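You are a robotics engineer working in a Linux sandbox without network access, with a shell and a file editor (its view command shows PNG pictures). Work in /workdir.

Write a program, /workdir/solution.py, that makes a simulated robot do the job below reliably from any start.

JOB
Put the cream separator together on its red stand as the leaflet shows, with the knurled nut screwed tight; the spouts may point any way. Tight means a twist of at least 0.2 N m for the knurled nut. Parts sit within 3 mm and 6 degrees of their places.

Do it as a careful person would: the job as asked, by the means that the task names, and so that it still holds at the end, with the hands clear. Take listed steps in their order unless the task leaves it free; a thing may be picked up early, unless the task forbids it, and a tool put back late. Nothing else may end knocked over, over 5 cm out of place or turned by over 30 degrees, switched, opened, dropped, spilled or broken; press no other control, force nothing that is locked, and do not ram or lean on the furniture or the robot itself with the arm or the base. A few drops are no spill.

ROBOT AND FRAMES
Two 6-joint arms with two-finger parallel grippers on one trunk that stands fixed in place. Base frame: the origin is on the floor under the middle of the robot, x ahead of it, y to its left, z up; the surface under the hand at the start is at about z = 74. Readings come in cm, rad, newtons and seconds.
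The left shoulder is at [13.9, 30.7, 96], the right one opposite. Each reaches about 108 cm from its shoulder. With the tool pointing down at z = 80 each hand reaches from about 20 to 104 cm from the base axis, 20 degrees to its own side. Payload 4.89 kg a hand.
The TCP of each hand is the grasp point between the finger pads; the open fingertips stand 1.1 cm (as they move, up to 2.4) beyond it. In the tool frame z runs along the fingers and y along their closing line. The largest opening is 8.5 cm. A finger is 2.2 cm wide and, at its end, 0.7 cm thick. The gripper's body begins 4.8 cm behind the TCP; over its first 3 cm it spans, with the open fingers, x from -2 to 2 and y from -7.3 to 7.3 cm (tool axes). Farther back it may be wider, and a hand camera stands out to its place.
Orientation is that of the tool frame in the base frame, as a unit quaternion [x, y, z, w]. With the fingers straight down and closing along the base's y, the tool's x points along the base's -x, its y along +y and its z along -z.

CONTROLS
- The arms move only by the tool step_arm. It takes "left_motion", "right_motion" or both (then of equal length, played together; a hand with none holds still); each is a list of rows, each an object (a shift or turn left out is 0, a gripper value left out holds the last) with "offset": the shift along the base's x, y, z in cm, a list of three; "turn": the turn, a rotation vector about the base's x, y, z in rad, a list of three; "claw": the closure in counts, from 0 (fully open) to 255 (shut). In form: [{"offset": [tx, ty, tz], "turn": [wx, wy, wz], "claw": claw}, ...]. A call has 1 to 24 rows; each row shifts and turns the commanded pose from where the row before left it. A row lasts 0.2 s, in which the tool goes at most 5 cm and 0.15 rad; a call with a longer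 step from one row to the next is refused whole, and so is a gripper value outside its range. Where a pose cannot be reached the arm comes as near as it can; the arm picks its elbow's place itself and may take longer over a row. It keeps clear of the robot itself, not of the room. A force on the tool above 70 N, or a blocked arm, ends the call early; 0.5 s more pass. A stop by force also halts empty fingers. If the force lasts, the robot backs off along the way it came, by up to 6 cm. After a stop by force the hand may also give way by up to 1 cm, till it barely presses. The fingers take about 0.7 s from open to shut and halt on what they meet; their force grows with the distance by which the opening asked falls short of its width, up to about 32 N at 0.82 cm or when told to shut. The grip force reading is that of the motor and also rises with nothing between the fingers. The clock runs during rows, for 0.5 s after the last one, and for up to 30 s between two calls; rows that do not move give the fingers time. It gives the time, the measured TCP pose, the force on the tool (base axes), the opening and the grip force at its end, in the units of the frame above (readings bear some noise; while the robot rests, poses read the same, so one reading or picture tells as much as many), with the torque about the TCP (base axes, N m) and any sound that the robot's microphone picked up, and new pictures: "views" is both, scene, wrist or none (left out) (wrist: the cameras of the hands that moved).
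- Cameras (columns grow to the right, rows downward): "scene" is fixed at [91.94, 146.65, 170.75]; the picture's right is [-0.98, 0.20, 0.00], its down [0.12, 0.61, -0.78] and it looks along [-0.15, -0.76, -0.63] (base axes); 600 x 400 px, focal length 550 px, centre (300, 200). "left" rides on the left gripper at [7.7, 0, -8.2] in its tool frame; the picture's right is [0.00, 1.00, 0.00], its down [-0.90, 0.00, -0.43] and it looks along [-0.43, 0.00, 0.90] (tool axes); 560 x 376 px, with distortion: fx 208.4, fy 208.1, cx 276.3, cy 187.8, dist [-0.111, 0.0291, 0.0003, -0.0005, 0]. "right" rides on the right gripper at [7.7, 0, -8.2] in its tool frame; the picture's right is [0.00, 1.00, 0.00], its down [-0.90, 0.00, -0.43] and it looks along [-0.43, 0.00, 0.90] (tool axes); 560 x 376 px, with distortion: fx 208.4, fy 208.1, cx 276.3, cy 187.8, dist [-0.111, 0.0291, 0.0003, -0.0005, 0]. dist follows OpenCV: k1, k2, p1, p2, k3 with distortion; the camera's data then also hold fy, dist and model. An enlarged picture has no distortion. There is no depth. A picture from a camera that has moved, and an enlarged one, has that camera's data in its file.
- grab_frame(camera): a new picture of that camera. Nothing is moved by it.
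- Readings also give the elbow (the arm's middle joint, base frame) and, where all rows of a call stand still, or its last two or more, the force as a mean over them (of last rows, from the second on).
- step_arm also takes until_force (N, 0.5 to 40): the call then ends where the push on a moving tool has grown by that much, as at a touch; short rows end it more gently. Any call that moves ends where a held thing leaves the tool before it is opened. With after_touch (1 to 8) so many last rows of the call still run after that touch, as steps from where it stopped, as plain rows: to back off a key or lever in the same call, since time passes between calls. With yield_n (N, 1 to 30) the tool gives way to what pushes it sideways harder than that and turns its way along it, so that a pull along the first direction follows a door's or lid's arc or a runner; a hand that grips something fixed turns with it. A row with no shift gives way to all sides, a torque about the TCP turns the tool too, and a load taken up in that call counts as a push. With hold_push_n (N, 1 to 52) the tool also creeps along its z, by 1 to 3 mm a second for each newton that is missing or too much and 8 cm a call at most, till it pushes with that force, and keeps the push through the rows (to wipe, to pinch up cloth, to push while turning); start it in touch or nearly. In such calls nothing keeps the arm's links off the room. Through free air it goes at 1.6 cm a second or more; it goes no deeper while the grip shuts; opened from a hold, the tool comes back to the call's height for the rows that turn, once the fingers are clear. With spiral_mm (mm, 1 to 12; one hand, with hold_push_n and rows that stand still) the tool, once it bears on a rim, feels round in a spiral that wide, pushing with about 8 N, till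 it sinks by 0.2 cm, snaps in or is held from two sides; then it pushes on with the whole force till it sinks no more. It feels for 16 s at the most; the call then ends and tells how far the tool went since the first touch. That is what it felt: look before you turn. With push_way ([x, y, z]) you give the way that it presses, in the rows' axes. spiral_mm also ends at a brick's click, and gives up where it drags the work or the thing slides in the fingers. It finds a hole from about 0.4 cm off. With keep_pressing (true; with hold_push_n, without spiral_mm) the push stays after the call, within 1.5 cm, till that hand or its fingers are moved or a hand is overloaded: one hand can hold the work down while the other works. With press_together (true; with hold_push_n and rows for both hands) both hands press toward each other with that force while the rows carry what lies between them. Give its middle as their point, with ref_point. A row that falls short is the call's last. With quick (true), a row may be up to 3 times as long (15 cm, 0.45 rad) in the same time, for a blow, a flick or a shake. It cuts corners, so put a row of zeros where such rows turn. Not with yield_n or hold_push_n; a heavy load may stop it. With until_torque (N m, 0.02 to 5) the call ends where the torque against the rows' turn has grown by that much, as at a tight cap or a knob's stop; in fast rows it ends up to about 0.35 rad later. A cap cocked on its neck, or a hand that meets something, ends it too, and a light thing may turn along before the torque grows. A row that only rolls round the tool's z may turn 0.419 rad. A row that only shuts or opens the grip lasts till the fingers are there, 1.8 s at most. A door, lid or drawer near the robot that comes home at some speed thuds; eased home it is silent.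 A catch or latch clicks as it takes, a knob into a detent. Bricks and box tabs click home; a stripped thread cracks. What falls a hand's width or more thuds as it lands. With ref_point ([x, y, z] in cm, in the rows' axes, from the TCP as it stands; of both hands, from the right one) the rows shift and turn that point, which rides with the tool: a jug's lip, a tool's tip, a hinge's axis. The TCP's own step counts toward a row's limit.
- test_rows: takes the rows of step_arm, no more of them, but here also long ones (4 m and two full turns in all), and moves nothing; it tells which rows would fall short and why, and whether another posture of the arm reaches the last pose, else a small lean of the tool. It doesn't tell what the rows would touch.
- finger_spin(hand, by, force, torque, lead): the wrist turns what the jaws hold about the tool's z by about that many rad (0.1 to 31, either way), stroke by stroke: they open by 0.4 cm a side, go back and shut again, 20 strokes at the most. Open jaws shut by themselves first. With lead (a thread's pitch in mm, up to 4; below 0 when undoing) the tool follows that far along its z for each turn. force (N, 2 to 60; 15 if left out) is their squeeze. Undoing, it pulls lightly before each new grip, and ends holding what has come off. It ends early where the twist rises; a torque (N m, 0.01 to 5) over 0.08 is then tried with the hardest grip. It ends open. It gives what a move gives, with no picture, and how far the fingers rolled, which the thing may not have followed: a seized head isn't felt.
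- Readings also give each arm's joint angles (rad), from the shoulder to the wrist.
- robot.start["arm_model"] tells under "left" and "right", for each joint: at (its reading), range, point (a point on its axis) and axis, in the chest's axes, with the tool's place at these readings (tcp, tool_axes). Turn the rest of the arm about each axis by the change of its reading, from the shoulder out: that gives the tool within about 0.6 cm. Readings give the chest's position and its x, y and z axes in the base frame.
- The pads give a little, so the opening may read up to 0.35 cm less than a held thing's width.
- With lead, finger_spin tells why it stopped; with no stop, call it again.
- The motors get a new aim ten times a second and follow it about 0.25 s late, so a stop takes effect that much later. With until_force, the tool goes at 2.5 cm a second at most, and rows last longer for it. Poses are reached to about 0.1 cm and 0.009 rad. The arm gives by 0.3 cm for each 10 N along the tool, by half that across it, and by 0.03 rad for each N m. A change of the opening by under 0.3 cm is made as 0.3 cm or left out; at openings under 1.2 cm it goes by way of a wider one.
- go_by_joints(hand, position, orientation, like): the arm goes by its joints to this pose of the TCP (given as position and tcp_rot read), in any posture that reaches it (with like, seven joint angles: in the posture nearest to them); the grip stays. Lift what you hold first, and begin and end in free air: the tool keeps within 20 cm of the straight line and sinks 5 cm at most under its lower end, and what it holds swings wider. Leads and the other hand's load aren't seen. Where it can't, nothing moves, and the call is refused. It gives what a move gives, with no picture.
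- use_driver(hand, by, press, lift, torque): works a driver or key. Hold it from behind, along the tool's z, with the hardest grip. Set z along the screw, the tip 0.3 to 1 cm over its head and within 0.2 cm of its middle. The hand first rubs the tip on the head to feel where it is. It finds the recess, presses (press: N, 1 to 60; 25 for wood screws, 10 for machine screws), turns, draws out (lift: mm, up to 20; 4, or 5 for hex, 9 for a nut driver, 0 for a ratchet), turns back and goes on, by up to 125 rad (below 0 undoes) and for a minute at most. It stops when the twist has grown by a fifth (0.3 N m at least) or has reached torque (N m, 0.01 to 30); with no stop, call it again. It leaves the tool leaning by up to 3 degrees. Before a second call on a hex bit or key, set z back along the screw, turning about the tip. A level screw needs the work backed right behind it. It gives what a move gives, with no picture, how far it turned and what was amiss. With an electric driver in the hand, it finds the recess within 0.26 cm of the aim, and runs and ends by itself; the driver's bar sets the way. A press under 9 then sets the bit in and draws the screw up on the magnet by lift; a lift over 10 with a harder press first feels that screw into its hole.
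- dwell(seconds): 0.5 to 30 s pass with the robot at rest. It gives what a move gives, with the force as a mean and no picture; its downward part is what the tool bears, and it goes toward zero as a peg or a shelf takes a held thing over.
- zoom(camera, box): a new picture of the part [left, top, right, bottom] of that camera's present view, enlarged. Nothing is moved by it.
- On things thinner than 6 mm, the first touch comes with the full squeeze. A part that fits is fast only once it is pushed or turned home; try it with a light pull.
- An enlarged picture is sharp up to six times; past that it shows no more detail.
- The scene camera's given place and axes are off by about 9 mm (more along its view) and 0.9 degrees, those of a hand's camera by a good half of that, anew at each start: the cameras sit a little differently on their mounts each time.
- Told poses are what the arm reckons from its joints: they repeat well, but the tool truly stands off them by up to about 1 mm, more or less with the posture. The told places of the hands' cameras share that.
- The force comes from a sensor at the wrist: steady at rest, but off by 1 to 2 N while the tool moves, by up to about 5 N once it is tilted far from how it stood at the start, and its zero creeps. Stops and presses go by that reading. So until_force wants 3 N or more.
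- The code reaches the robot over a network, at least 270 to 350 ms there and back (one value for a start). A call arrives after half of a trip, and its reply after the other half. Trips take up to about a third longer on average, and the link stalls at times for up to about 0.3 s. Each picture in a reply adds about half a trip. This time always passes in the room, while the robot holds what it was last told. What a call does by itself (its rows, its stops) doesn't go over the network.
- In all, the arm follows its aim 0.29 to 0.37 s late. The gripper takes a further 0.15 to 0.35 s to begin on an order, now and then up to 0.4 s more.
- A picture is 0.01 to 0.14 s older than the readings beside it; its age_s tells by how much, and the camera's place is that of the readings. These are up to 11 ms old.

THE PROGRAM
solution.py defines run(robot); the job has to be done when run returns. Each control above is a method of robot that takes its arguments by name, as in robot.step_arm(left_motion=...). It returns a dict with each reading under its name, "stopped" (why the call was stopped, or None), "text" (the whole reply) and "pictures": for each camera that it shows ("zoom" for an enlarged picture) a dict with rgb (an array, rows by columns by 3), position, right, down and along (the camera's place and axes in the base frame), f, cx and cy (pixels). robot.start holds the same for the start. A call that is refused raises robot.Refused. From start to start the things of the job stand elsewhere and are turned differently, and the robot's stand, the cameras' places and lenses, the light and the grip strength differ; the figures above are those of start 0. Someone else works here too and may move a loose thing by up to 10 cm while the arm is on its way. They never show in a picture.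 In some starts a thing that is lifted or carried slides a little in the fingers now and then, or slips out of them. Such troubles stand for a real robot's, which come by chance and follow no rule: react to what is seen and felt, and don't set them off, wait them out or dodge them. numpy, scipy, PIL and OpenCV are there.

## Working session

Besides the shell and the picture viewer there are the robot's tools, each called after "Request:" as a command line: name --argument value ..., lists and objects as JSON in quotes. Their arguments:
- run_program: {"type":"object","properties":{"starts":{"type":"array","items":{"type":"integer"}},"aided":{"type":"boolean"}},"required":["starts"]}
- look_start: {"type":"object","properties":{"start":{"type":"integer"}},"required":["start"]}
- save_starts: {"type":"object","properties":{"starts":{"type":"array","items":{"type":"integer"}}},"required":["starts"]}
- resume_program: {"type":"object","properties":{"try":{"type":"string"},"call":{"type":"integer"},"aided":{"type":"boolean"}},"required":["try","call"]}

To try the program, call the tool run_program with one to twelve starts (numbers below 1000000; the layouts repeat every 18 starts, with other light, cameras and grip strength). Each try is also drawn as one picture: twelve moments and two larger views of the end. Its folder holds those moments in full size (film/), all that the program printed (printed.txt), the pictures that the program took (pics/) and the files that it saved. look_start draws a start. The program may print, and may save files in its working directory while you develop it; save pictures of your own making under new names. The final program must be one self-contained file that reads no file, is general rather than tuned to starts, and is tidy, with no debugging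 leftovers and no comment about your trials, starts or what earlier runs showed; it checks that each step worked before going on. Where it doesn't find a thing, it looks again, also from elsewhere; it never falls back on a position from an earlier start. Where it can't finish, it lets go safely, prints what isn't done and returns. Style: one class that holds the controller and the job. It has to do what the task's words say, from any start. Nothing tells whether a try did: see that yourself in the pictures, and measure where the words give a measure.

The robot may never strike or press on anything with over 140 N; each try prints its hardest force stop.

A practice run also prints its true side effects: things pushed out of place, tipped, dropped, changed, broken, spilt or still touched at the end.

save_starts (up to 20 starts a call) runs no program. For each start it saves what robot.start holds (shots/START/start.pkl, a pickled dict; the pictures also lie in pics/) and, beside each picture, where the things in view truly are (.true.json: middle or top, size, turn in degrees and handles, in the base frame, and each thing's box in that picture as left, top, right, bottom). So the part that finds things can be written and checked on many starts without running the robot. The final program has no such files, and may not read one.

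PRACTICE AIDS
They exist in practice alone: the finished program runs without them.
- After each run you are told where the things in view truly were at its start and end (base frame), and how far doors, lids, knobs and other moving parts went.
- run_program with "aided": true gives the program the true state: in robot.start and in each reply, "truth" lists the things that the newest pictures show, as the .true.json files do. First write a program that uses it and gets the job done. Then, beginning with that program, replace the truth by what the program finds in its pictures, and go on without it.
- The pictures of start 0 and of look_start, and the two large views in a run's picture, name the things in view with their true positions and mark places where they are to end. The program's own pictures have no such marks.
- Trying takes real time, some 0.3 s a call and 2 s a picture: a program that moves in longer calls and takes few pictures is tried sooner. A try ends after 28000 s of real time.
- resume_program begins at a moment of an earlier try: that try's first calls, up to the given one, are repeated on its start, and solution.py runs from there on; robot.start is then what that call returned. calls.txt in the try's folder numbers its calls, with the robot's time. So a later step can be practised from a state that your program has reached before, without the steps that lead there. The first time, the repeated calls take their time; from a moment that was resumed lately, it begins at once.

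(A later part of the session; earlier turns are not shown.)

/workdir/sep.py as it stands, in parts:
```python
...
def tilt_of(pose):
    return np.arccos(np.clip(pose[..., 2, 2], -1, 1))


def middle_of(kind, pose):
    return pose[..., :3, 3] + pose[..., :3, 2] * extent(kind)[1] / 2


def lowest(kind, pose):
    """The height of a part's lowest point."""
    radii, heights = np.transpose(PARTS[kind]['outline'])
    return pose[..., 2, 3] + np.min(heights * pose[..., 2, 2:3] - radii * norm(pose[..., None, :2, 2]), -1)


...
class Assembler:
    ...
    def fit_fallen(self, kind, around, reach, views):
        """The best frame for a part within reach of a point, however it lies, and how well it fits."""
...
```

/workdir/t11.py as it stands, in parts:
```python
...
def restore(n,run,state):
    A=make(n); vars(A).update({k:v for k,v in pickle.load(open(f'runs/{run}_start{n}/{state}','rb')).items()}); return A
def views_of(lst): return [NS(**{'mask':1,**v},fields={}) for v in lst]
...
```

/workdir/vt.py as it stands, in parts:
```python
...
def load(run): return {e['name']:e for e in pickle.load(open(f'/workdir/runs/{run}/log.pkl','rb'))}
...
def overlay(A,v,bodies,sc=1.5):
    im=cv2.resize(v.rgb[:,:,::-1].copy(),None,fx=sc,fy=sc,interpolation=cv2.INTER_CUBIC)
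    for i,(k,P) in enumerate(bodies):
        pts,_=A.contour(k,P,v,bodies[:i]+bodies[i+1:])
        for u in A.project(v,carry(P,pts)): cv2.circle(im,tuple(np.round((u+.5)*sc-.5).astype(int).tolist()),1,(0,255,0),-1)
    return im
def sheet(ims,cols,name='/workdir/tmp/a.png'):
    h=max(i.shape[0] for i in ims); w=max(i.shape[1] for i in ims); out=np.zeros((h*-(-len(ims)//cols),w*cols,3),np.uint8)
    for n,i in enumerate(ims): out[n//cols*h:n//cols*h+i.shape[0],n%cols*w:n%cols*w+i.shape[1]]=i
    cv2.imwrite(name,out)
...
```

```bash
cd /workdir; sed -n 330,600p src/d_job.py; cat dev.py plan.py build.sh
```

```text
        return not touched or self.height_left() < max(short + SLACK, 1.1 if kind == 'knurled nut' else .5)

    def release_height(self, kind, seat):
        """How high over its seat a part is let go, where the hand can't follow it all the way down."""
        if kind == 'skimming disc':
            stem = self.stack[1].pose[2, 3] + extent('bowl bottom')[1]
            return max(.45, stem - 4.5 - (self.tool()[2, 3] - (self.tool() @ self.held.grip)[2, 3]) - seat[2, 3])
        return PARTS[kind].get('drop', 0)

    def seat(self):
        """Carries the held part over its goal, lowers it there and lets go."""
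        thing = self.held
        if not thing.direct:
            self.lay_down()
            raise RuntimeError('the %s was laid down, to take it in a better grip' % thing.kind)
        kind, seat, over = thing.kind, thing.goal, self.clear_of(thing.goal)
        self.travel(frame(over) @ self.plan_seating(TURNS))
        for nudge in ((0, 0), (0, 0), (.12, 0), (-.06, .1), (-.06, -.1), (.2, .15), (-.2, .15), (0, -.25)):
            self.measure_held()
            goal = frame(over + (*nudge, 0)) @ self.plan_seating(np.zeros(1))
            for _ in range(2):
                if norm((self.tool() @ thing.grip - goal @ thing.grip)[:2, 2:] @ [[0, 5], [1, 1]]).max() > .04:
                    self.play(self.rows_to(goal, pace=.4))
            if self.set_down():
                break
            self.play(self.rows_by(over - UP * self.height_left(), 2))
            self.check_hold()
        else:
            raise RuntimeError('the %s does not go down onto its seat' % kind)
        thing.pose = self.tool() @ thing.grip @ frame(-UP * self.release_height(kind, seat))
        top = max(self.top_at(seat), thing.pose[2, 3] + extent(kind)[1])
        if is_wide(kind):     # a pad that has sunk into the thin wall would drag it along in a wide opening
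            self.play([{'claw': self.counts(self.gap() + .45)}, {}])
        self.release(thing.hold[4], UP * max(5, top + 5.4 - self.tool()[2, 3]))

    def lay_down(self):
        """Sets the held part down in free space. If it is left to tip onto its foot, it has to be found anew."""
        thing = self.held
        place, stands = self.plan_laying()
        tool = place @ np.linalg.inv(thing.grip)
        self.travel(frame(4 * UP) @ tool)
        self.lower(4, 5)
        thing.pose, self.lost_at[thing.kind] = self.tool() @ thing.grip, place[:3, 3]
        self.release(thing.hold[4], 4 * (UP - tool[:3, 2]))
        if not stands:
            self.waiting.append(thing)

    def put_back(self):
        """Sets the held part down at its goal, where it goes on waiting."""
        thing = self.held
        self.seat()
        self.waiting.append(thing)

    def inspect(self, thing, lifted=0.):
        """Measures a part on the stand and tells whether it sits in its place, or so much higher."""
        kind, others = thing.kind, self.bodies()[1:2]
        expected = frame(self.seat_of(kind)[:3, 3] + UP * lifted, upright(thing.pose))
        for again in (True,) if kind == 'rubber ring' else (False, True):
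            if again:
                self.aim_at(expected[:3, 3] + UP * extent(kind)[1], 13)
            view = self.close_view(kind, expected)
            thing.pose, quality = self.fit(kind, expected, [view], (.12, .12, .15, .02, .02, 0), others=others)
            if again and quality < .6:
                pose, better = self.fit(kind, expected @ frame(UP), [view], (.5, .5, 1.5, .12, .12, 0),
                                        others=others, tries=9000)
                if better > quality + .1:
                    thing.pose, quality = pose, better
            miss = thing.pose[:3, 3] - expected[:3, 3]
            if (quality > (.35 if again else .6) and max(norm(miss[:2]), abs(miss[2])) < SLACK and
                    thing.pose[2, 2] > np.cos(.07) and (kind != 'rubber ring' or self.shows_rubber(view, expected))):
                return True
        return False

    def shows_rubber(self, view, pose):
        """Whether the ring's red shows all round this place, whose steel has edges much like the ring's."""
        points = carry(pose, circle(*TINTS['rubber ring'][:2], np.arange(36) * np.pi / 18))
        redness = self.colours(view, points, self.bodies()[1:2])[:, 0]
        return np.sum(redness > .5) > .85 * np.isfinite(redness).sum()

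    def add(self, kind):
        """Fits the next part, trying again when it has been moved, is lost or sits badly."""
        thing, askew = None, 0
        for _ in range(12):
            try:
                if self.held and self.held is not thing:
                    self.put_back()
                if askew == 2 and is_wide(kind) and kind != 'skim milk spout':
                    askew += 1
                    self.mend_below(thing)
                if self.held is None:
                    if not any(thing is other for other in self.waiting):
                        thing = self.search(kind)
                    self.take(thing, self.seat_of(kind))
                self.seat()
                if kind == 'tap plug':
                    self.press_home(thing)
                if kind == 'tap plug' or self.inspect(thing, .85 if kind == 'knurled nut' else 0):
                    self.stack.append(thing)
                    self.empty_places, self.unreached = [], []
                    return
                self.waiting.append(thing)
                askew += 1
                print('Trying again: the %s does not sit well' % kind)
            except (RuntimeError, self.robot.Refused) as trouble:
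                print('Trying again:', trouble)
        raise LookupError('the %s could not be fitted' % kind)

    def mend_below(self, thing):
        """Sets a part that keeps sitting askew aside, and fits the part that bears it anew if that is off."""
        self.take(thing, self.homes.get(thing.kind, thing.pose))
        self.put_back()
        index = [other.kind for other in self.stack].index(PARTS[thing.kind]['onto'])
        if not self.inspect(self.stack[index]):
            self.stack, upper = self.stack[:index], self.stack[index:]
            for other in upper:
                self.waiting.append(other)
                self.add(other.kind)

    def press_home(self, plug):
        """Presses the plug home with the shut fingertips, after setting it upright if it leans.

        It is never lifted again, for it would take the tank along.
        """
        seat, height = self.seat_of(plug.kind), extent(plug.kind)[1]
        for attempt in range(4):
            top = carry(plug.pose, height * UP[None])[0]
            over = frame(top + 5 * UP) @ turned(TURNS) @ frame(np.zeros(3), DOWN)
            yaws = self.poses_of(np.concatenate([self.tool()[None], over]), self.hand)[:, 3]
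            room = self.clearance(frame(-5 * UP) @ over, self.hand, 4)
            over = over[np.argmin(self.strain(room) + np.abs(yaws[1:] - yaws[0]))]
            lean = (seat[:3, 3] - top) * (1, 1, 0)
            if attempt and norm(lean) > .25:
                self.travel(over, gap=4)
                self.play(self.rows_by(-4.7 * UP, 1), until_force=8)
                self.play([{'claw': 255}])
                self.play(self.rows_by(lean, .1))
                self.release(4, 5 * UP)
                over = frame(lean) @ over
            self.travel(over, gap=0)
            self.lower(5 - fingertip(0) + top[2] - seat[2, 3] - height + 1.8, 38, 4)
            self.play(self.rows_by(5 * UP, 1.5))
            if self.inspect(plug):
                return
        raise LookupError('the plug does not sit upright in the tank')

    # ------------------------------------------------------------------ the nut

    def hold_hood(self, turning):
        """The other hand takes the hood from the side and presses it down, so that the bowl can't turn."""
        hood = frame(next(thing for thing in self.stack if thing.kind == 'bowl hood').pose[:3, 3])
        grips, tilts = self.grips(0, 1, 3.7, 7.2, (1, 1.1, 1.15, 1.2, 1.25, 1.3, 1.35))
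        tools = (hood @ turned(np.arange(72) * np.pi / 36)[None] @ grips[:, None]).reshape(-1, 4, 4)
        back = frame([0, 0, -7])
        room = np.minimum(self.clearance(tools, self.helper, 8.5, near=self.stack),
                          self.clearance(tools @ back, self.helper, 8.5, near=self.stack))
        balls, radii, _, _ = self.arm(tools, self.helper, 7.2)
        sweep, sizes, _, _ = self.arm(turning, self.hand, 4.2)
        apart = norm(balls[:, :15, None, None] - sweep[:, :11]) - radii[:15, None, None] - sizes[:11]
        costs = self.strain(room) + 25 * (apart.min((1, 3)) < .9).mean(1) + 3 * np.repeat(tilts, 72)
        if costs.min() > 900:
            raise LookupError('the other hand can not reach the hood')
        goal = tools[np.argmin(costs)]
        self.travel(goal @ back, self.helper, 8.5)
        if self.play(self.rows_by(goal[:3, 3] - self.tool(self.helper)[:3, 3], 1), self.helper, until_force=10):
            if norm(goal[:3, 3] - self.tool(self.helper)[:3, 3]) > 1:
                raise RuntimeError('the other hand met something on its way to the hood')
        self.play([{'claw': 255}], self.helper)
        if abs(self.gap(self.helper) - 7.1) > .5:
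            raise RuntimeError('the other hand did not close on the hood')
        self.play(self.rows_by(-.8 * UP, .2), self.helper)

    def roll_rows(self, angle, step):
        count = max(1, int(np.ceil(abs(angle) / step)))
        return [{'turn': (self.tool()[:3, 2] * angle / count).tolist()} for _ in range(count)]

    def screw_down(self, nut, tools):
        """Turns the nut stroke by stroke till it takes the twist asked for. Tells whether it does."""
        poses = self.poses_of(tools, self.hand)
        order = np.argsort(poses[:, 3])
        free = np.r_[False, self.clearance(tools[order], self.hand, 4.2, near=self.stack + [nut]) > .8, False]
        first, last = max(np.flatnonzero(np.diff(free)).reshape(-1, 2), key=np.ptp, default=(0, 0))
        if last - first < 4:
            raise RuntimeError('there is no room to turn the nut')
        begin, stroke = tools[order[last - 1]], poses[order[last - 1], 3] - poses[order[first], 3]
        self.travel(frame(5 * UP) @ begin, gap=4.4)
        self.play(self.rows_by(begin[:3, 3] + .1 * UP - self.tool()[:3, 3], 1.5), until_force=8)
        snug = False
        for count in range(int(80 / stroke) + 2):
            idle = self.state[self.hand + '_torque'][2]
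            self.play([{'claw': 255}])
            if abs(self.gap() - 2.95) > .4:
                raise RuntimeError('the fingers did not close on the nut')
            if count == 0:
                self.play(self.rows_by(-.2 * UP, .1))
            if snug and self.twist_home(min(stroke, 1.8), idle):
                return True
            yaw = self.poses_of(self.tool()[None], self.hand)[0, 3]
            snug = bool(self.play(self.roll_rows(yaw - poses[order[first], 3], .3), until_torque=.15))
            yaw = self.poses_of(self.tool()[None], self.hand)[0, 3]
            self.play([{'claw': self.counts(4.2)}] + self.roll_rows(yaw - poses[order[last - 1], 3], .41))
        return False

    def twist_home(self, angle, idle):
        """Turns on in small steps, by this angle at most, till the wrist at rest bears the twist asked for."""
        for _ in range(int(angle / .12)):
            self.play(self.roll_rows(.12, .06))
            if self.state[self.hand + '_torque'][2] - idle > TIGHT:
                return True
        return False

    def tighten(self):
        """Screws the nut tight while the other hand keeps the bowl from turning."""
        nut = self.stack.pop()
        grip = self.grips(0, .35, 1.2, 2.95, (0,))[0][0]
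        turning = self.seat_of(nut.kind) @ turned(np.arange(48) * np.pi / 24) @ grip
        for _ in range(3):
            tight = False
            try:
                self.hold_hood(turning)
                tight = self.screw_down(nut, turning)
            except RuntimeError as trouble:
                print('Trying again:', trouble)
            self.release(5, 6 * UP)
            if norm(self.tool(self.helper)[:2, 3] - nut.pose[:2, 3]) < 8:
                self.release(8.5, -8 * self.tool(self.helper)[:3, 2], self.helper)
            if self.inspect(nut) and tight:
                self.stack.append(nut)
                self.park(self.helper)
                return
        raise LookupError('the nut could not be screwed tight')

    # ------------------------------------------------------------------ the job

    def stand_back(self):
        """Puts down what is still held, where it was taken, and takes both hands clear."""
        if self.held:
            self.held.goal = self.held.pose
            with suppress(LookupError, RuntimeError, self.robot.Refused):
                self.seat()
        with suppress(RuntimeError, self.robot.Refused):
            if self.held:
                self.lower(self.tool()[2, 3] - self.table, 5)
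                self.release(self.held.hold[4], 10 * UP)
        for hand in (self.hand, self.helper):
            with suppress(RuntimeError, self.robot.Refused):
                self.park(hand)

    def run(self):
        try:
            self.survey()
            for kind in ORDER:
                self.add(kind)
                if kind == 'knurled nut':
                    self.tighten()
            print('The separator is put together.')
        except (LookupError, RuntimeError, self.robot.Refused) as trouble:
            print('Not finished: %s. Not fitted: %s.' % (trouble, ', '.join(ORDER[max(len(self.stack) - 1, 0):])))
        self.stand_back()


def run(robot):
    Assembler(robot).run()


# ===== development wrapper (not part of the final program) =====
import pickle, time, traceback, os
np.set_printoptions(precision=2, suppress=True, linewidth=200)
exec(open('/workdir/plan.py').read())
LOG = open('log.txt', 'w')
class Counted:
    def __init__(s, robot): s.r = robot; s.start = robot.start; s.Refused = robot.Refused; s.n = 0; s.truth = None
    def __getattr__(s, name):
        def call(**k):
            s.n += 1; r = getattr(s.r, name)(**k)
            if r.get('truth'): s.truth = r['truth']
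            return r
        return call
class Dev(Assembler):
    quiet = False; bestq = 0; drops = {}; fallen = []; go_on = False
    def say(s, *a): print(f"{s.robot.n:3d} {s.state['time_s']:5.0f}", *a, file=LOG, flush=True)
    def true(s, kind, p):
        kind = {'plug foot': 'tap plug', 'tube': 'milk tank'}.get(kind, kind); T = [t for t in s.robot.truth or [] if t['name'] == kind]
        if not T: return ''
        t = min(T, key=lambda t: np.hypot(t['centre'][0] - p[0], t['centre'][1] - p[1]) + abs(t['foot_top_z'][0] - p[2]))
        a = np.radians(t['yaw']); c = np.array(t['centre'][:2]) - ((t['size'][0] - 11.15) / 2 * np.array([np.cos(a), np.sin(a)]) if 'spout' in kind else 0)
        return f"TRUE {c} {t['foot_top_z']} tilt {t['tilt']} yaw {t['yaw']}"
    def view_of(s, picture, camera):
        v = super().view_of(picture, camera); v.n = s.robot.n; return v
    def fit(s, kind, pose, views, spread, axes=None, others=(), tries=2500):
        P, q = super().fit(kind, pose, views, spread, axes, others, tries)
        if s.quiet: s.bestq = max(s.bestq, q)
        elif tries > 100:
            d = P[:3, 3] - pose[:3, 3]
            s.say('   fit', kind, f'q{q:.2f}', P[:3, 3], 'd', d, 'tilt', np.degrees(swing(P[:3, 2])[:2]).round(1), s.true(kind, P[:3, 3]))
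            s.fits.append(dict(n=s.robot.n, kind=kind, pose=pose, P=P, q=q, spread=spread, axes=axes, others=others, cal=s.mount_error, tool=s.tool(), gap=s.gap(),
                               views=[{k: v for k, v in vars(w).items() if k != 'fields'} for w in views]))
            v = views[0]; im = v.rgb[:, :, ::-1].copy()
            for u in s.project(v, carry(P, s.contour(kind, P, v, others)[0])): cv2.circle(im, (int(round(u[0])), int(round(u[1]))), 1, (0, 255, 0), -1)
            cv2.imwrite(f"f{s.robot.n:03d}_{kind.replace(' ', '')[:9]}.png", im)
        return P, q
    def play(s, rows, hand=None, **o):
        h = hand or s.hand; r = super().play(rows, hand, **o)
        if r or o or (rows and 'claw' in rows[0] and len(rows) == 1):
            s.say('   play', h[0], len(rows), *[f'{k[6:]}={v}' for k, v in o.items()], s.tool(h)[:3, 3], 'F', *s.state[h + '_wrist_force'], 'T', *s.state[h + '_torque'], 'gap', s.gap(h), '| STOP ' + r[11:55] if r else '')
        for line in s.state.get('text', '').split('\n') if rows else []:
            if 'sound' in line.lower() or 'heard' in line.lower() or 'short' in line.lower(): s.say('   text', line[:200])
        return r
    def recognise(s, views, fallen=False):
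        n = len(s.waiting); super().recognise(views, fallen)
        s.say('recognise', '|'.join(f'{t.kind[:8]} {t.pose[0,3]:.1f},{t.pose[1,3]:.1f}' for t in s.waiting[n:]), 'MISSING', s.missing())
        s.seen.append([{k: v for k, v in vars(w).items() if k != 'fields'} for w in views])
    def calibrate(s, views):
        r = super().calibrate(views); s.say('calibrate', r, s.stack[0].pose[:3, 3], s.mount_error * [1, 1, 1, 57, 57, 57]); return r
    def with_heading(s, kind, pose, views):
        P = super().with_heading(kind, pose, views)
        if 'pipe' in PARTS[kind] or 'ring' in kind: s.say('   heading', kind, round(np.degrees(np.arctan2(P[1, 0], P[0, 0]))), s.true(kind, P[:3, 3])[-9:])
        return P
    def shows_rubber(s, view, pose):
        s.say('   redness', s.colours(view, carry(pose, circle(3.57, .3, np.arange(12) * np.pi / 6)), s.bodies()[1:2])[:, 0], 'steel', s.colours(view, carry(pose, circle(2.6, .6, np.arange(6) * np.pi / 3)), s.bodies()[1:2])[:, 0])
        return super().shows_rubber(view, pose)
    def find_leaflet(s, views):
        r = super().find_leaflet(views); s.say('leaflet', round(r, 2), s.leaflet[:2, 3], np.degrees(np.arctan2(*s.leaflet[1::-1, 0])).round(1)); return r
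    def plan_grip(s, thing):
        s.save('grip') if thing.pose[2, 2] < .9 else 0
        g, d = super().plan_grip(thing); s.say('  grip', thing.kind, s.poses_of((thing.pose @ g)[None], s.hand)[0], 'direct', d, 'part tilt %.0f' % np.degrees(tilt_of(thing.pose))); return g, d
    def plan_laying(s):
        s.save('lay'); p, st = super().plan_laying(); s.say('LAY', s.held.kind, p[:3, 3], 'lean %.0f' % np.degrees(tilt_of(p)), st, 'low %.1f' % (lowest(s.held.kind, p) - s.table), s.poses_of((p @ np.linalg.inv(s.held.grip))[None], s.hand)[0]); return p, st
    def suspects(s, kind, views):
        s.save('suspects'); s.fallen.append((s.robot.n, kind, None, [{k: v for k, v in vars(w).items() if k not in ('fields', 'mask')} for w in views], s.robot.truth))
        s.tiles = []; t = time.process_time(); r = super().suspects(kind, views)
        s.say('SUSPECTS', kind, 'cpu %.0f' % (time.process_time() - t), *[f'{l:.2f}@{p[0]:.0f},{p[1]:.0f}' for l, p in sorted(s.tiles, key=lambda e: -e[0])[:6]]); return r
    def lower(s, d, f, slow=1.3):
        r = super().lower(d, f, slow)
        if s.held: s.say('  lowered', r, 'foot over table %.2f' % ((s.tool() @ s.held.grip)[2, 3] - s.table), 'seat %.2f' % (s.held.goal[2, 3] - s.table))
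        return r
    def hover(s, h): super().hover(h); s.say('  hover', h, (s.tool() @ s.held.grip - s.held.goal)[:3, 3], s.tool()[:3, 3])
    def drag(s, sp, p): s.say('  DRAG', sp.pose[:3, 3], s.poses_of(p[None], s.hand)[0], s.pipe_pinch(sp, sp.pose)[1]); super().drag(sp, p); s.say('  dragged', sp.pose[:3, 3])
    def swing_pipe(s, sp): s.say('  SWING'); s.save('swing'); super().swing_pipe(sp); s.say('  swung', sp.pose[:3, 3], round(np.degrees(np.arctan2(*sp.pose[1::-1, 0]))))
    def plan_sweep(s, sp, pts):
        w = super().plan_sweep(sp, pts); s.say('  sweep', None if w is None else (s.room_without(sp, w, 1.8), w[0, :3, 2], w[-1, :3, 2])); return w
    def inspect(s, thing, lifted=0.):
        r = super().inspect(thing, lifted); s.say('  inspect', thing.kind, r, 'miss', thing.pose[:3, 3] - s.seat_of(thing.kind)[:3, 3]); return r
    def save(s, name):
        pickle.dump({k: v for k, v in vars(s).items() if k not in ('robot', 'state', 'sections', 'fits', 'seen') and not callable(v)}, open(f'state{s.robot.n + s.base:03d}_{name}.pkl', 'wb'))
    def fit_fallen(s, kind, around, reach, views):
        s.quiet = True; P, q = super().fit_fallen(kind, around, reach, views); s.quiet = False
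        if reach > 10: s.tiles.append((s.likeness(kind, P, q, views), middle_of(kind, P))); return P, q
        s.save('fallen'); s.fallen.append((s.robot.n, kind, around, [{k: v for k, v in vars(w).items() if k not in ('fields', 'mask')} for w in views], s.robot.truth))
        s.say('FALLEN', kind, around[:2], reach, middle_of(kind, P), 'low %.2f tilt %.0f q %.2f like %.2f' % (lowest(kind, P), np.degrees(tilt_of(P)), q, s.likeness(kind, P, q, views)), s.true(kind, P[:3, 3]))
        return P, q
    def seat(s):
        t = s.held; k = t.kind; rng = np.random.default_rng(s.robot.n)
        if t.direct and s.drops.get(k) and k not in s.dropped and s.over_stand(t.goal):
            spec = s.drops[k].pop(0)
            if not s.drops[k] or s.drops[k][0] is None: s.dropped.add(k); s.drops[k] = s.drops[k][1:]
            if isinstance(spec, int):
                rows = s.rows_along(s.route(frame(s.clear_of(t.goal)) @ s.plan_seating(TURNS), s.hand, s.gap()), .7)[:spec + 3]; rows[min(spec, len(rows) - 1)]['claw'] = s.counts(t.hold[3] + .9)
                s.play(rows); s.play(s.rows_by(2 * UP, 1)); s.play([{'claw': 255}]); s.say('DROP', k, spec, s.tool()[:3, 3]); s.check_hold()
            elif spec:
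                for i in range(3000):
                    p = t.pose[:3, 3] + (t.goal - t.pose)[:3, 3] * rng.uniform(0, .5) + rng.normal(size=3) * (4 + i / 200); p[2] = s.table + rng.uniform(.5, 3.5)
                    axes = spin(UP * rng.uniform(0, 6.28)) @ spin([0, spec * rng.choice([-1, 1]), 0]) @ DOWN @ t.grip[:3, :3]
                    part = frame(p) @ laid(k, axes); tool = part @ np.linalg.inv(t.grip)
                    if carry(np.linalg.inv(s.leaflet), p[None])[0, 1] > -30 and min(s.clearance(tool[None], s.hand, t.hold[4], carry(part, s.hull(k))[None], [t], 0)[0], s.clearance((frame(4 * (UP - tool[:3, 2])) @ tool)[None], s.hand, t.hold[4])[0]) > 1: break
                else: s.say('NO TOPPLE'); return super().seat()
                s.travel(tool); s.play([{'claw': s.counts(t.hold[4])}, {}] + s.rows_by(4 * (UP - tool[:3, 2]), 2.5)); s.play([{'claw': 255}]); s.say('TOPPLE', k, spec, p); s.check_hold()
        return super().seat()
    def add(s, kind):
        if s.skip: s.skip -= 1; return
        global SLACK
        if s.only is not None:
            if kind not in s.only: return
            s.only.remove(kind)
        s.dropped = set(); s.say('ADD', kind); s.save(kind.replace(' ', '')); SLACK = SLACKS.get(kind, .22)
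        try: super().add(kind)
        except LookupError as e:
            if not s.go_on: raise
            s.say('GIVEUP', e); s.lost_at.clear(); s.empty_places.clear(); s.held = None; s.gone.append(kind); s.waiting = [t for t in s.waiting if t.kind != kind or s.at_rest(kind, t.pose)]
    def tighten(s):
        if s.stack[-1].kind != 'knurled nut' or s.no_tighten: return
        s.say('TIGHTEN'); s.save('tighten'); super().tighten()
    def missing(s):
        kinds = list(FULL)
        for k in [t.kind for t in s.stack[1:] + s.waiting] + s.gone:
            if k in kinds: kinds.remove(k)
        return kinds
    def survey(s):
        if not RESUME: return super().survey()
        vars(s).update({k: v for k, v in pickle.load(open(RESUME, 'rb')).items() if k not in ('skip', 'no_tighten', 'base', 'only')})
        s.skip = len(s.stack) - 1; s.base = int(os.path.basename(RESUME)[5:8]); s.no_tighten = 'tighten' not in RESUME and 'knurled nut' in [t.kind for t in s.stack]
FULL = list(ORDER)
_print = print
def run(robot):
    global print
    which = None
    for n in map(int, os.listdir('/workdir/shots')):
        if np.allclose(pickle.load(open(f'/workdir/shots/{n}/start.pkl', 'rb'))['pictures']['scene']['position'], robot.start['pictures'].get('scene', {}).get('position', 0), atol=.02): which = n
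    d = Dev(Counted(robot)); d.fits = []; d.seen = []; d.skip = 0; d.base = 0; d.no_tighten = False; d.only = None; d.gone = []
    tweak(which, d)
    def both(*a, **k):
        _print(*a, **k)
        if 'file' not in k: d.say('PRINT', *a)
    print = both
    try: d.run()
    except Exception: d.say(traceback.format_exc())
    d.save('end'); d.say('END')
    pickle.dump(d.fallen, open('fallen.pkl', 'wb')); pickle.dump(d.fits, open('fits.pkl', 'wb')); pickle.dump(d.seen, open('seen.pkl', 'wb'))
    _print(' ' * 1500)
RESUME = None
SLACKS = {'necked disc': .8, 'bowl hood': .4, 'knurled nut': .5}
def tweak(which, d):
    d.go_on = True; d.no_tighten = True
    if which in (8, 0, 3, 5, 12, 16):
        d.only = ['skim milk spout', 'cream spout', 'float chamber', 'float', 'milk tank', 'tap plug']
        d.drops = {'tap plug': {8: [8, 3, 2], 0: [6, 4, 5], 3: [9, 2, 4], 5: [7, 5], 12: [10, 3], 16: [5, 6]}[which]}
        if which in (5, 12, 16): d.drops['float'] = [1.5]
    else:
        d.only = ['bowl bottom'] + 5 * ['skimming disc'] + ['necked disc', 'bowl hood', 'knurled nut']
        d.drops = {'bowl bottom': [1.2], 'skimming disc': [0., None, 0., None, 0., None, 1.5], 'necked disc': [1.5], 'bowl hood': [1.3], 'knurled nut': [4, 6]}
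#!/bin/sh
cd /workdir; cat src/*.py > sep.py
if [ "$1" = final ]; then cp sep.py solution.py; else cat sep.py dev.py > solution.py; fi
python3 -m py_compile solution.py
```

```bash
cd /workdir; grep -n -E "DROP|FALLEN|SUSPECTS|PRINT|LAY|GIVEUP|grip knurled|fit knurled|recognise|TOPPLE" runs/029_start1/log.txt | sed -n '1,200p' | grep -n -A60 "DROP" | cut -c1-230 | head -60
```

```text
28:143:215   513 DROP knurled nut 4 [ 57.17  -7.56 100.23]
29-144:215   513 PRINT Trying again: the knurled nut slipped from the fingers
30-145:218   515 recognise knurled  58.2,-8.5 MISSING []
31-146:218   515   grip knurled nut [58.23 -8.47 76.63 -0.26  0.   -0.  ] direct True part tilt 0
32-147:220   519    fit knurled nut q0.76 [58.25 -8.46 73.98] d [ 0.02  0.01 -0.04] tilt [0. 0.] TRUE [58.3 -8.5] [74.0, 75.2] tilt 0 yaw -110.0
33:152:227   533 DROP knurled nut 6 [ 63.6   -1.16 108.08]
34-153:227   533 PRINT Trying again: the knurled nut slipped from the fingers
35-154:230   535 recognise  MISSING ['knurled nut']
36-155:233   539 recognise  MISSING ['knurled nut']
37-156:236   542 recognise  MISSING ['knurled nut']
38-157:239   547 recognise knurled  47.7,17.6 MISSING []
39-158:239   547   grip knurled nut [47.7  17.61 76.63 -0.52  0.   -0.  ] direct True part tilt 0
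40-159:241   550    fit knurled nut q0.07 [47.7  17.66 74.02] d [ 0.    0.04 -0.  ] tilt [ 0. -0.] TRUE [55.8 -8.8] [73.6, 77.3] tilt 90 yaw 11.0
41-160:241   550    fit knurled nut q0.09 [47.5  17.85 74.16] d [-0.2   0.24  0.14] tilt [6.1 1.1] TRUE [55.8 -8.8] [73.6, 77.3] tilt 90 yaw 11.0
42-161:241   550 PRINT Trying again: the knurled nut is not where it was
43-162:244   554 recognise  MISSING ['knurled nut']
44-163:247   557 recognise  MISSING ['knurled nut']
45-164:250   561 recognise  MISSING ['knurled nut']
46-165:253   565 recognise  MISSING ['knurled nut']
47-166:256   569 recognise  MISSING ['knurled nut']
48-167:259   574 recognise  MISSING ['knurled nut']
49-168:262   578 recognise  MISSING ['knurled nut']
50-169:265   581 recognise  MISSING ['knurled nut']
51-170:265   581 SUSPECTS knurled nut cpu 94 0.67@66,57 0.67@136,46 0.63@118,54 0.59@112,65 0.58@26,5 0.58@85,-0
52-171:274   620 FALLEN knurled nut [65.67 57.34] 4 [65.35 57.89 76.35] low 74.77 tilt 104 q 0.43 like 0.39 TRUE [55.8 -8.8] [73.6, 77.3] tilt 90 yaw 11.0
53-172:274   620   grip knurled nut [64.1  59.45 77.13 -0.9  -0.   -0.77] direct True part tilt 104
54-173:276   627    fit knurled nut q0.15 [64.44 55.5  76.52] d [-1.27 -1.93  0.02] tilt [-81.6 -64.9] TRUE [55.8 -8.8] [73.6, 77.3] tilt 90 yaw 11.0
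55-174:276   627    fit knurled nut q0.13 [64.09 56.57 76.98] d [-1.62 -0.87  0.48] tilt [-79.9 -66.4] TRUE [55.8 -8.8] [73.6, 77.3] tilt 90 yaw 11.0
56-175:276   627 FALLEN knurled nut [65.35 57.89] 2.4 [64.64 59.88 75.29] low 74.00 tilt 31 q 0.68 like 0.60 TRUE [55.8 -8.8] [73.6, 77.3] tilt 90 yaw 11.0
57-176:276   627   grip knurled nut [65.02 59.26 77.48  2.12 -0.   -0.15] direct True part tilt 31
58-177:279   636    fit knurled nut q0.03 [65.46 59.74 74.78] d [ 0.99 -0.41 -0.  ] tilt [26.8 16.3] TRUE [55.8 -8.8] [73.6, 77.3] tilt 90 yaw 11.0
59-178:279   636    fit knurled nut q0.06 [65.33 59.67 74.62] d [ 0.85 -0.48 -0.15] tilt [18.2 12.2] TRUE [55.8 -8.8] [73.6, 77.3] tilt 90 yaw 11.0
60-179:279   636 FALLEN knurled nut [64.64 59.88] 2.4 [62.57 61.16 76.45] low 74.97 tilt 44 q 0.65 like 0.29 TRUE [55.8 -8.8] [73.6, 77.3] tilt 90 yaw 11.0
61-180:279   636   grip knurled nut [61.58 62.16 77.89  2.35 -0.    0.78] direct True part tilt 44
62-181:281   640    fit knurled nut q0.08 [62.97 61.13 76.02] d [ 0.1   0.27 -0.  ] tilt [-31.6 -31.4] TRUE [55.8 -8.8] [73.6, 77.3] tilt 90 yaw 11.0
63-182:281   640    fit knurled nut q0.09 [62.95 61.2  75.91] d [ 0.07  0.34 -0.11] tilt [-27.5 -29.6] TRUE [55.8 -8.8] [73.6, 77.3] tilt 90 yaw 11.0
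64-183:281   640 FALLEN knurled nut [62.57 61.16] 2.4 [63.69 59.3  76.54] low 74.94 tilt 77 q 0.19 like 0.17 TRUE [55.8 -8.8] [73.6, 77.3] tilt 90 yaw 11.0
65-184:281   640 PRINT Trying again: the knurled nut is not where it was
66-185:284   647 recognise  MISSING ['knurled nut']
67-186:287   650 recognise  MISSING ['knurled nut']
68-187:290   654 recognise  MISSING ['knurled nut']
69-188:293   658 recognise knurled  36.4,15.5 MISSING []
70-189:293   658   grip knurled nut [36.42 15.52 76.63 -0.79  0.   -0.  ] direct True part tilt 0
71-190:295   662    fit knurled nut q0.28 [37.82 13.94 74.01] d [ 1.4  -1.57 -0.01] tilt [-0.  0.] TRUE [55.8 -8.8] [73.6, 77.3] tilt 90 yaw 11.0
72-191:295   662    fit knurled nut q0.23 [37.38 14.76 73.87] d [ 0.97 -0.76 -0.16] tilt [5.9 0. ] TRUE [55.8 -8.8] [73.6, 77.3] tilt 90 yaw 11.0
73-192:295   662 PRINT Trying again: the knurled nut is not where it was
74-193:298   666 recognise  MISSING ['knurled nut']
75-194:301   670 recognise  MISSING ['knurled nut']
76-195:304   673 recognise  MISSING ['knurled nut']
77-196:307   678 recognise  MISSING ['knurled nut']
78-197:310   682 recognise  MISSING ['knurled nut']
79-198:313   688 recognise  MISSING ['knurled nut']
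80-199:316   692 recognise  MISSING ['knurled nut']
81-200:319   696 recognise  MISSING ['knurled nut']
82-201:319   696 SUSPECTS knurled nut cpu 93 0.74@89,1 0.68@49,24 0.63@91,49 0.63@42,-10 0.62@38,-7 0.61@124,58
83-202:328   736 FALLEN knurled nut [88.72  0.56] 4 [88.72  0.56 74.62] low 74.02 tilt 0 q 0.00 like 0.00 TRUE [55.8 -8.8] [73.6, 77.3] tilt 90 yaw 11.0
84-203:337   747 FALLEN knurled nut [49.13 24.29] 4 [50.05 22.19 75.72] low 74.18 tilt 95 q 0.49 like 0.47 TRUE [55.8 -8.8] [73.6, 77.3] tilt 90 yaw 11.0
85-204:337   747   grip knurled nut [48.89 20.73 76.69 -2.24  0.    0.6 ] direct True part tilt 95
86-205:339   755    fit knurled nut q0.17 [49.97 21.54 75.77] d [-0.45 -1.12 -0.  ] tilt [ 74.  -58.9] TRUE [55.8 -8.8] [73.6, 77.3] tilt 90 yaw 11.0
87-206:339   755    fit knurled nut q0.40 [49.78 21.9  75.8 ] d [-0.64 -0.76  0.04] tilt [ 68.6 -54.2] TRUE [55.8 -8.8] [73.6, 77.3] tilt 90 yaw 11.0
```

```bash
cd /workdir; cat vt.py t11.py | head -90; ls runs/029_start12 | head -80 | tr '\n' ' '
```

```text
import sys,pickle,json,time,importlib,numpy as np,cv2
from types import SimpleNamespace as NS
src=''.join(open('/workdir/src/'+f).read() for f in sorted(__import__('os').listdir('/workdir/src')) if f.endswith('.py'))
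if open('/workdir/sep.py').read()!=src: open('/workdir/sep.py','w').write(src)
import sep; from sep import *
def load(run): return {e['name']:e for e in pickle.load(open(f'/workdir/runs/{run}/log.pkl','rb'))}
def make(s):
    st=pickle.load(open(f'/workdir/shots/{s%18}/start.pkl','rb')); A=Assembler(NS(start=st))
    if s%18 in(3,4,7): A.hand,A.helper='right','left'
    return A
def truth(s):
    T={}
    for c in('left','right','scene'):
        for t in json.load(open(f'/workdir/shots/{s%18}/pics/000_{c}.true.json'))['things']:
            p=np.array([*t['centre'][:2],t['foot_top_z'][0]]); a=np.radians(t['yaw'])
            if 'spout' in t['name']: p[:2]-=(t['size'][0]-11.15)/2*np.array([np.cos(a),np.sin(a)])
            T[t['name'],tuple(t['centre'])]=(t['name'],p,a)
    return list(T.values())
def V(A,e): A.state=e['st']; return A.view_of(e['pic'],e['hand'])
def overlay(A,v,bodies,sc=1.5):
    im=cv2.resize(v.rgb[:,:,::-1].copy(),None,fx=sc,fy=sc,interpolation=cv2.INTER_CUBIC)
    for i,(k,P) in enumerate(bodies):
        pts,_=A.contour(k,P,v,bodies[:i]+bodies[i+1:])
        for u in A.project(v,carry(P,pts)): cv2.circle(im,tuple(np.round((u+.5)*sc-.5).astype(int).tolist()),1,(0,255,0),-1)
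    return im
def sheet(ims,cols,name='/workdir/tmp/a.png'):
    h=max(i.shape[0] for i in ims); w=max(i.shape[1] for i in ims); out=np.zeros((h*-(-len(ims)//cols),w*cols,3),np.uint8)
    for n,i in enumerate(ims): out[n//cols*h:n//cols*h+i.shape[0],n%cols*w:n%cols*w+i.shape[1]]=i
    cv2.imwrite(name,out)
np.set_printoptions(precision=2,suppress=True,linewidth=170)
from vt import *
import os,warnings; warnings.simplefilter("ignore")
np.set_printoptions(precision=2,suppress=True,linewidth=200)
def restore(n,run,state):
    A=make(n); vars(A).update({k:v for k,v in pickle.load(open(f'runs/{run}_start{n}/{state}','rb')).items()}); return A
def views_of(lst): return [NS(**{'mask':1,**v},fields={}) for v in lst]
if __name__=='__main__':
  import glob
  for n in (0,1,5,8):
    A=restore(n,'010',os.path.basename(sorted(glob.glob(f'runs/010_start{n}/state*'))[0])); S=pickle.load(open(f'runs/010_start{n}/seen.pkl','rb')); V_=views_of(S[0])
    print('start',n,len(V_))
    for kind,p,a in truth(n):
        foot=np.array(p,float)
        near=sorted((v for v in V_ if A.in_sight(v,foot[None]+UP*extent(kind)[1])[0]),key=lambda v:norm(A.eye(v)[:2,3]-foot[:2])/v.focal[0])[:3]
        pose,q=A.fit(kind,frame(foot),near,(.3,.3,0,0,0,0),tries=60)
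        r,h,t=TINTS[kind]; ang=np.arange(24)*np.pi/12; around=np.r_[pose[:2,3],74]+circle(extent(kind)[0]+2,0,ang)
        f=[np.nanmedian(A.colours(v,carry(pose,circle(r,h,ang)),[(kind,pose)]),0)-np.nanmedian(A.colours(v,around,[(kind,pose)]),0) for v in near]
        print(f'  {kind:16s} q{q:.2f} tint {A.tint_match(kind,pose,near):.2f}',np.nanmean(f,0),t,len(near))
calls.txt f018_stand.png f030_skimmilks.png f033_skimmilks.png f039_skimmilks.png f045_skimmilks.png f048_creamspou.png f050_creamspou.png f056_creamspou.png f062_creamspou.png f064_floatcham.png f070_floatcham.png f076_floatcham.png f078_float.png f090_float.png f096_float.png f100_float.png f102_milktank.png f108_milktank.png f114_milktank.png f116_tapplug.png f158_tapplug.png f160_tapplug.png f162_tapplug.png f167_tapplug.png f172_tapplug.png f174_tapplug.png f179_tapplug.png f214_tapplug.png f267_tapplug.png f389_tapplug.png f484_tapplug.png f519_tapplug.png fallen.pkl film film.png fits.pkl log.txt pics printed.txt seen.pkl solution.py state027_skimmilkspout.pkl state045_creamspout.pkl state062_floatchamber.pkl state076_float.pkl state100_milktank.pkl state114_tapplug.pkl state147_suspects.pkl state156_fallen.pkl state156_grip.pkl state158_fallen.pkl state158_grip.pkl state160_grip.pkl state162_fallen.pkl state165_grip.pkl state167_fallen.pkl state170_grip.pkl state172_fallen.pkl state172_grip.pkl state174_fallen.pkl state177_grip.pkl state179_fallen.pkl state203_suspects.pkl state212_fallen.pkl state212_grip.pkl state214_fallen.pkl state238_suspects.pkl state247_fallen.pkl state256_fallen.pkl state265_fallen.pkl state265_grip.pkl state267_fallen.pkl state291_suspects.pkl state300_fallen.pkl state309_fallen.pkl state318_fallen.pkl state327_fallen.pkl state327_grip.pkl state351_suspects.pkl 
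```

```bash
cd /workdir; cat > t38.py <<'E'
from t11 import *
import glob
for n in (8,3,12,5,16,0):
    F=pickle.load(open(f'runs/029_start{n}/fallen.pkl','rb'))
    print(n,len(F))
    for i,(c,kind,around,views,T) in enumerate(F[:12]):
        t=[t for t in T or [] if t['name']==kind]
        print('  ',i,c,kind,None if around is None else around[:2],len(views),[(x['centre'],x['foot_top_z'],x['tilt'],x['yaw'],x['size']) for x in t])
E
python3 t38.py
```

```text
8 33
   0 127 tap plug [50.55  0.58] 1 [([46.5, 4.5, 74.8], [73.4, 76.1], 87, 133.0, [1.8, 1.8, 9.5])]
   1 129 tap plug [49.59  0.94] 1 [([46.5, 4.5, 74.8], [73.4, 76.1], 87, 133.0, [1.8, 1.8, 9.5])]
   2 153 tap plug None 16 [([46.5, 4.5, 74.8], [73.4, 76.1], 87, 133.0, [1.8, 1.8, 9.5])]
   3 162 tap plug [46.54  4.45] 3 [([46.5, 4.5, 74.8], [73.4, 76.1], 87, 133.0, [1.8, 1.8, 9.5])]
   4 186 tap plug None 16 [([46.5, 4.5, 74.8], [73.4, 76.1], 87, 133.0, [1.8, 1.8, 9.5])]
   5 195 tap plug [46.56  4.49] 3 [([46.5, 4.5, 74.8], [73.4, 76.1], 87, 133.0, [1.8, 1.8, 9.5])]
   6 219 tap plug None 16 [([46.5, 4.5, 74.8], [73.4, 76.1], 87, 133.0, [1.8, 1.8, 9.5])]
   7 228 tap plug [105.19  30.81] 3 [([46.5, 4.5, 74.8], [73.4, 76.1], 87, 133.0, [1.8, 1.8, 9.5])]
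   8 237 tap plug [121.12  58.79] 3 [([46.5, 4.5, 74.8], [73.4, 76.1], 87, 133.0, [1.8, 1.8, 9.5])]
   9 246 tap plug [67.9  67.28] 3 [([46.5, 4.5, 74.8], [73.4, 76.1], 87, 133.0, [1.8, 1.8, 9.5])]
   10 255 tap plug [46.54  4.43] 3 [([46.5, 4.5, 74.8], [73.4, 76.1], 87, 133.0, [1.8, 1.8, 9.5])]
   11 279 tap plug None 16 [([46.5, 4.5, 74.8], [73.4, 76.1], 87, 133.0, [1.8, 1.8, 9.5])]
3 13
   0 143 tap plug [ 33.21 -40.76] 1 [([43.6, -51.3, 74.8], [73.6, 75.9], 87, 57.0, [1.8, 1.8, 9.5])]
   1 145 tap plug [ 33.45 -40.52] 1 [([43.6, -51.3, 74.8], [73.6, 75.9], 87, 57.0, [1.8, 1.8, 9.5])]
   2 151 tap plug [ 33.1  -40.97] 1 [([43.6, -51.3, 74.8], [73.6, 75.9], 87, 57.0, [1.8, 1.8, 9.5])]
   3 157 tap plug [ 33.02 -41.07] 1 [([43.6, -51.3, 74.8], [73.6, 75.9], 87, 57.0, [1.8, 1.8, 9.5])]
   4 163 tap plug [ 33.04 -41.14] 1 [([43.6, -51.3, 74.8], [73.6, 75.9], 87, 57.0, [1.8, 1.8, 9.5])]
   5 169 tap plug [ 33.02 -41.08] 1 [([43.6, -51.3, 74.8], [73.6, 75.9], 87, 57.0, [1.8, 1.8, 9.5])]
   6 175 tap plug [ 32.99 -41.12] 1 [([43.6, -51.3, 74.8], [73.6, 75.9], 87, 57.0, [1.8, 1.8, 9.5])]
   7 181 tap plug [ 33.35 -40.89] 1 [([43.6, -51.3, 74.8], [73.6, 75.9], 87, 57.0, [1.8, 1.8, 9.5])]
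   8 187 tap plug [ 33.11 -41.12] 1 [([43.6, -51.3, 74.8], [73.6, 75.9], 87, 57.0, [1.8, 1.8, 9.5])]
   9 189 tap plug [ 33.43 -40.92] 1 [([43.6, -51.3, 74.8], [73.6, 75.9], 87, 57.0, [1.8, 1.8, 9.5])]
   10 195 tap plug [ 33.31 -41.12] 1 [([43.6, -51.3, 74.8], [73.6, 75.9], 87, 57.0, [1.8, 1.8, 9.5])]
   11 201 tap plug [ 33.28 -41.13] 1 [([43.6, -51.3, 74.8], [73.6, 75.9], 87, 57.0, [1.8, 1.8, 9.5])]
12 38
   0 147 tap plug None 16 [([56.2, 11.5, 74.8], [73.3, 76.2], 87, 163.0, [1.8, 1.8, 9.5])]
   1 156 tap plug [56.15 11.42] 3 [([56.2, 11.5, 74.8], [73.3, 76.2], 87, 163.0, [1.8, 1.8, 9.5])]
   2 158 tap plug [56.24 11.45] 1 [([56.2, 11.5, 74.8], [73.3, 76.2], 87, 163.0, [1.8, 1.8, 9.5])]
   3 162 tap plug [56.15 11.23] 1 [([56.2, 11.5, 74.8], [73.3, 76.2], 87, 163.0, [1.8, 1.8, 9.5])]
   4 167 tap plug [56.12 11.26] 1 [([56.2, 11.5, 74.8], [73.3, 76.2], 87, 163.0, [1.8, 1.8, 9.5])]
   5 172 tap plug [56.19 11.37] 1 [([56.2, 11.5, 74.8], [73.3, 76.2], 87, 163.0, [1.8, 1.8, 9.5])]
   6 174 tap plug [56.31 11.47] 1 [([56.2, 11.5, 74.8], [73.3, 76.2], 87, 163.0, [1.8, 1.8, 9.5])]
   7 179 tap plug [56.31 11.43] 1 [([56.2, 11.5, 74.8], [73.3, 76.2], 87, 163.0, [1.8, 1.8, 9.5])]
   8 203 tap plug None 16 [([56.2, 11.5, 74.8], [73.3, 76.2], 87, 163.0, [1.8, 1.8, 9.5])]
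   9 212 tap plug [56.06 11.43] 3 [([56.2, 11.5, 74.8], [73.3, 76.2], 87, 163.0, [1.8, 1.8, 9.5])]
   10 214 tap plug [56.23 11.42] 1 [([56.2, 11.5, 74.8], [73.3, 76.2], 87, 163.0, [1.8, 1.8, 9.5])]
   11 238 tap plug None 16 [([56.2, 11.5, 74.8], [73.3, 76.2], 87, 163.0, [1.8, 1.8, 9.5])]
5 5
   0 143 tap plug None 16 [([53.4, -17.7, 74.8], [73.5, 76.0], 87, 110.0, [1.8, 1.8, 9.5])]
   1 152 tap plug [ 53.19 -17.57] 3 [([53.4, -17.7, 74.8], [73.5, 76.0], 87, 110.0, [1.8, 1.8, 9.5])]
   2 154 tap plug [ 53.58 -17.73] 1 [([53.4, -17.7, 74.8], [73.5, 76.0], 87, 110.0, [1.8, 1.8, 9.5])]
   3 156 tap plug [ 53.54 -17.6 ] 1 [([53.4, -17.7, 74.8], [73.5, 76.0], 87, 110.0, [1.8, 1.8, 9.5])]
   4 158 tap plug [ 53.63 -17.54] 1 [([53.4, -17.7, 74.8], [73.5, 76.0], 87, 110.0, [1.8, 1.8, 9.5])]
16 10
   0 129 tap plug [50.32 -1.47] 1 [([47.4, -4.9, 74.8], [73.3, 76.2], 87, 127.0, [1.8, 1.8, 9.5])]
   1 153 tap plug None 16 [([47.4, -4.9, 74.8], [73.3, 76.2], 87, 127.0, [1.8, 1.8, 9.5])]
   2 162 tap plug [47.2 -4.9] 3 [([47.4, -4.9, 74.8], [73.3, 76.2], 87, 127.0, [1.8, 1.8, 9.5])]
   3 164 tap plug [47.23 -4.9 ] 1 [([47.4, -4.9, 74.8], [73.3, 76.2], 87, 127.0, [1.8, 1.8, 9.5])]
   4 166 tap plug [47.16 -4.94] 1 [([47.4, -4.9, 74.8], [73.3, 76.2], 87, 127.0, [1.8, 1.8, 9.5])]
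   5 197 tap plug None 16 [([61.2, 10.2, 75.5], [73.8, 77.1], 98, 66.0, [1.8, 1.8, 9.5])]
   6 206 tap plug [61.15 10.53] 3 [([61.2, 10.2, 75.5], [73.8, 77.1], 98, 66.0, [1.8, 1.8, 9.5])]
   7 208 tap plug [61.09 10.19] 1 [([61.2, 10.2, 75.5], [73.8, 77.1], 98, 66.0, [1.8, 1.8, 9.5])]
   8 210 tap plug [61.1  10.24] 1 [([61.2, 10.2, 75.5], [73.8, 77.1], 98, 66.0, [1.8, 1.8, 9.5])]
   9 220 tap plug [64.   49.38] 1 [([64.2, 49.7, 74.8], [73.6, 75.9], 87, 89.0, [1.8, 1.8, 9.5])]
0 9
   0 134 tap plug None 16 [([49.0, -9.5, 74.8], [73.4, 76.1], 87, -3.0, [1.8, 1.8, 9.5])]
   1 143 tap plug [91.83  0.28] 3 [([49.0, -9.5, 74.8], [73.4, 76.1], 87, -3.0, [1.8, 1.8, 9.5])]
   2 152 tap plug [49.13 -9.23] 3 [([49.0, -9.5, 74.8], [73.4, 76.1], 87, -3.0, [1.8, 1.8, 9.5])]
   3 154 tap plug [49.18 -9.47] 1 [([49.0, -9.5, 74.8], [73.4, 76.1], 87, -3.0, [1.8, 1.8, 9.5])]
   4 187 tap plug None 16 [([10.4, -49.8, 0.8], [-0.7, 2.3], 87, 25.0, [1.8, 1.8, 9.5])]
   5 196 tap plug [91.75  0.13] 3 [([10.4, -49.8, 0.8], [-0.7, 2.3], 87, 25.0, [1.8, 1.8, 9.5])]
   6 205 tap plug [104.9   76.57] 3 [([10.4, -49.8, 0.8], [-0.7, 2.3], 87, 25.0, [1.8, 1.8, 9.5])]
   7 214 tap plug [52.38 45.95] 3 [([10.4, -49.8, 0.8], [-0.7, 2.3], 87, 25.0, [1.8, 1.8, 9.5])]
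   8 223 tap plug [68.73 67.76] 3 [([10.4, -49.8, 0.8], [-0.7, 2.3], 87, 25.0, [1.8, 1.8, 9.5])]
```

```bash
cd /workdir; cat > t39.py <<'E'
from t11 import *
import glob
def st(n,run='029'):
    return restore(n,run,os.path.basename(sorted(glob.glob(f'runs/{run}_start{n}/state*fallen*'))[0]))
if __name__=='__main__':
  ims=[]
  for n,i,j in ((8,3,0),(12,1,1),(12,2,0),(5,2,0),(16,6,0),(0,3,0)):
    A=st(n); c,kind,around,views,T=pickle.load(open(f'runs/029_start{n}/fallen.pkl','rb'))[i]
    v=views_of(views)[j]
    P,q=A.fit_fallen(kind,around,1.,views_of(views))
    print(n,middle_of(kind,P),q,lowest(kind,P),np.degrees(tilt_of(P)))
    ims+= [v.rgb[:,:,::-1], overlay(A,v,[(kind,P)],1)]
  sheet(ims,4)
E
python3 t39.py
```

```text
8 [46.54  4.44 74.64] 0.7591532662927156 73.56267172024853 82.76256078424261
12 [56.23 11.45 74.62] 0.7611476660736717 73.68904326478541 84.79135561477176
12 [56.13 11.7  75.01] 0.5849479521615304 74.24195265895064 86.96346166153397
5 [ 53.76 -17.46  74.65] 0.6435423470048461 73.80473856268677 89.03680552081971
16 [61.08 10.18 75.32] 0.5937973319630439 74.0091880709972 95.34764519936262
0 [48.99 -9.1  74.63] 0.8387242050712264 73.78636838733236 89.01313357083033
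```

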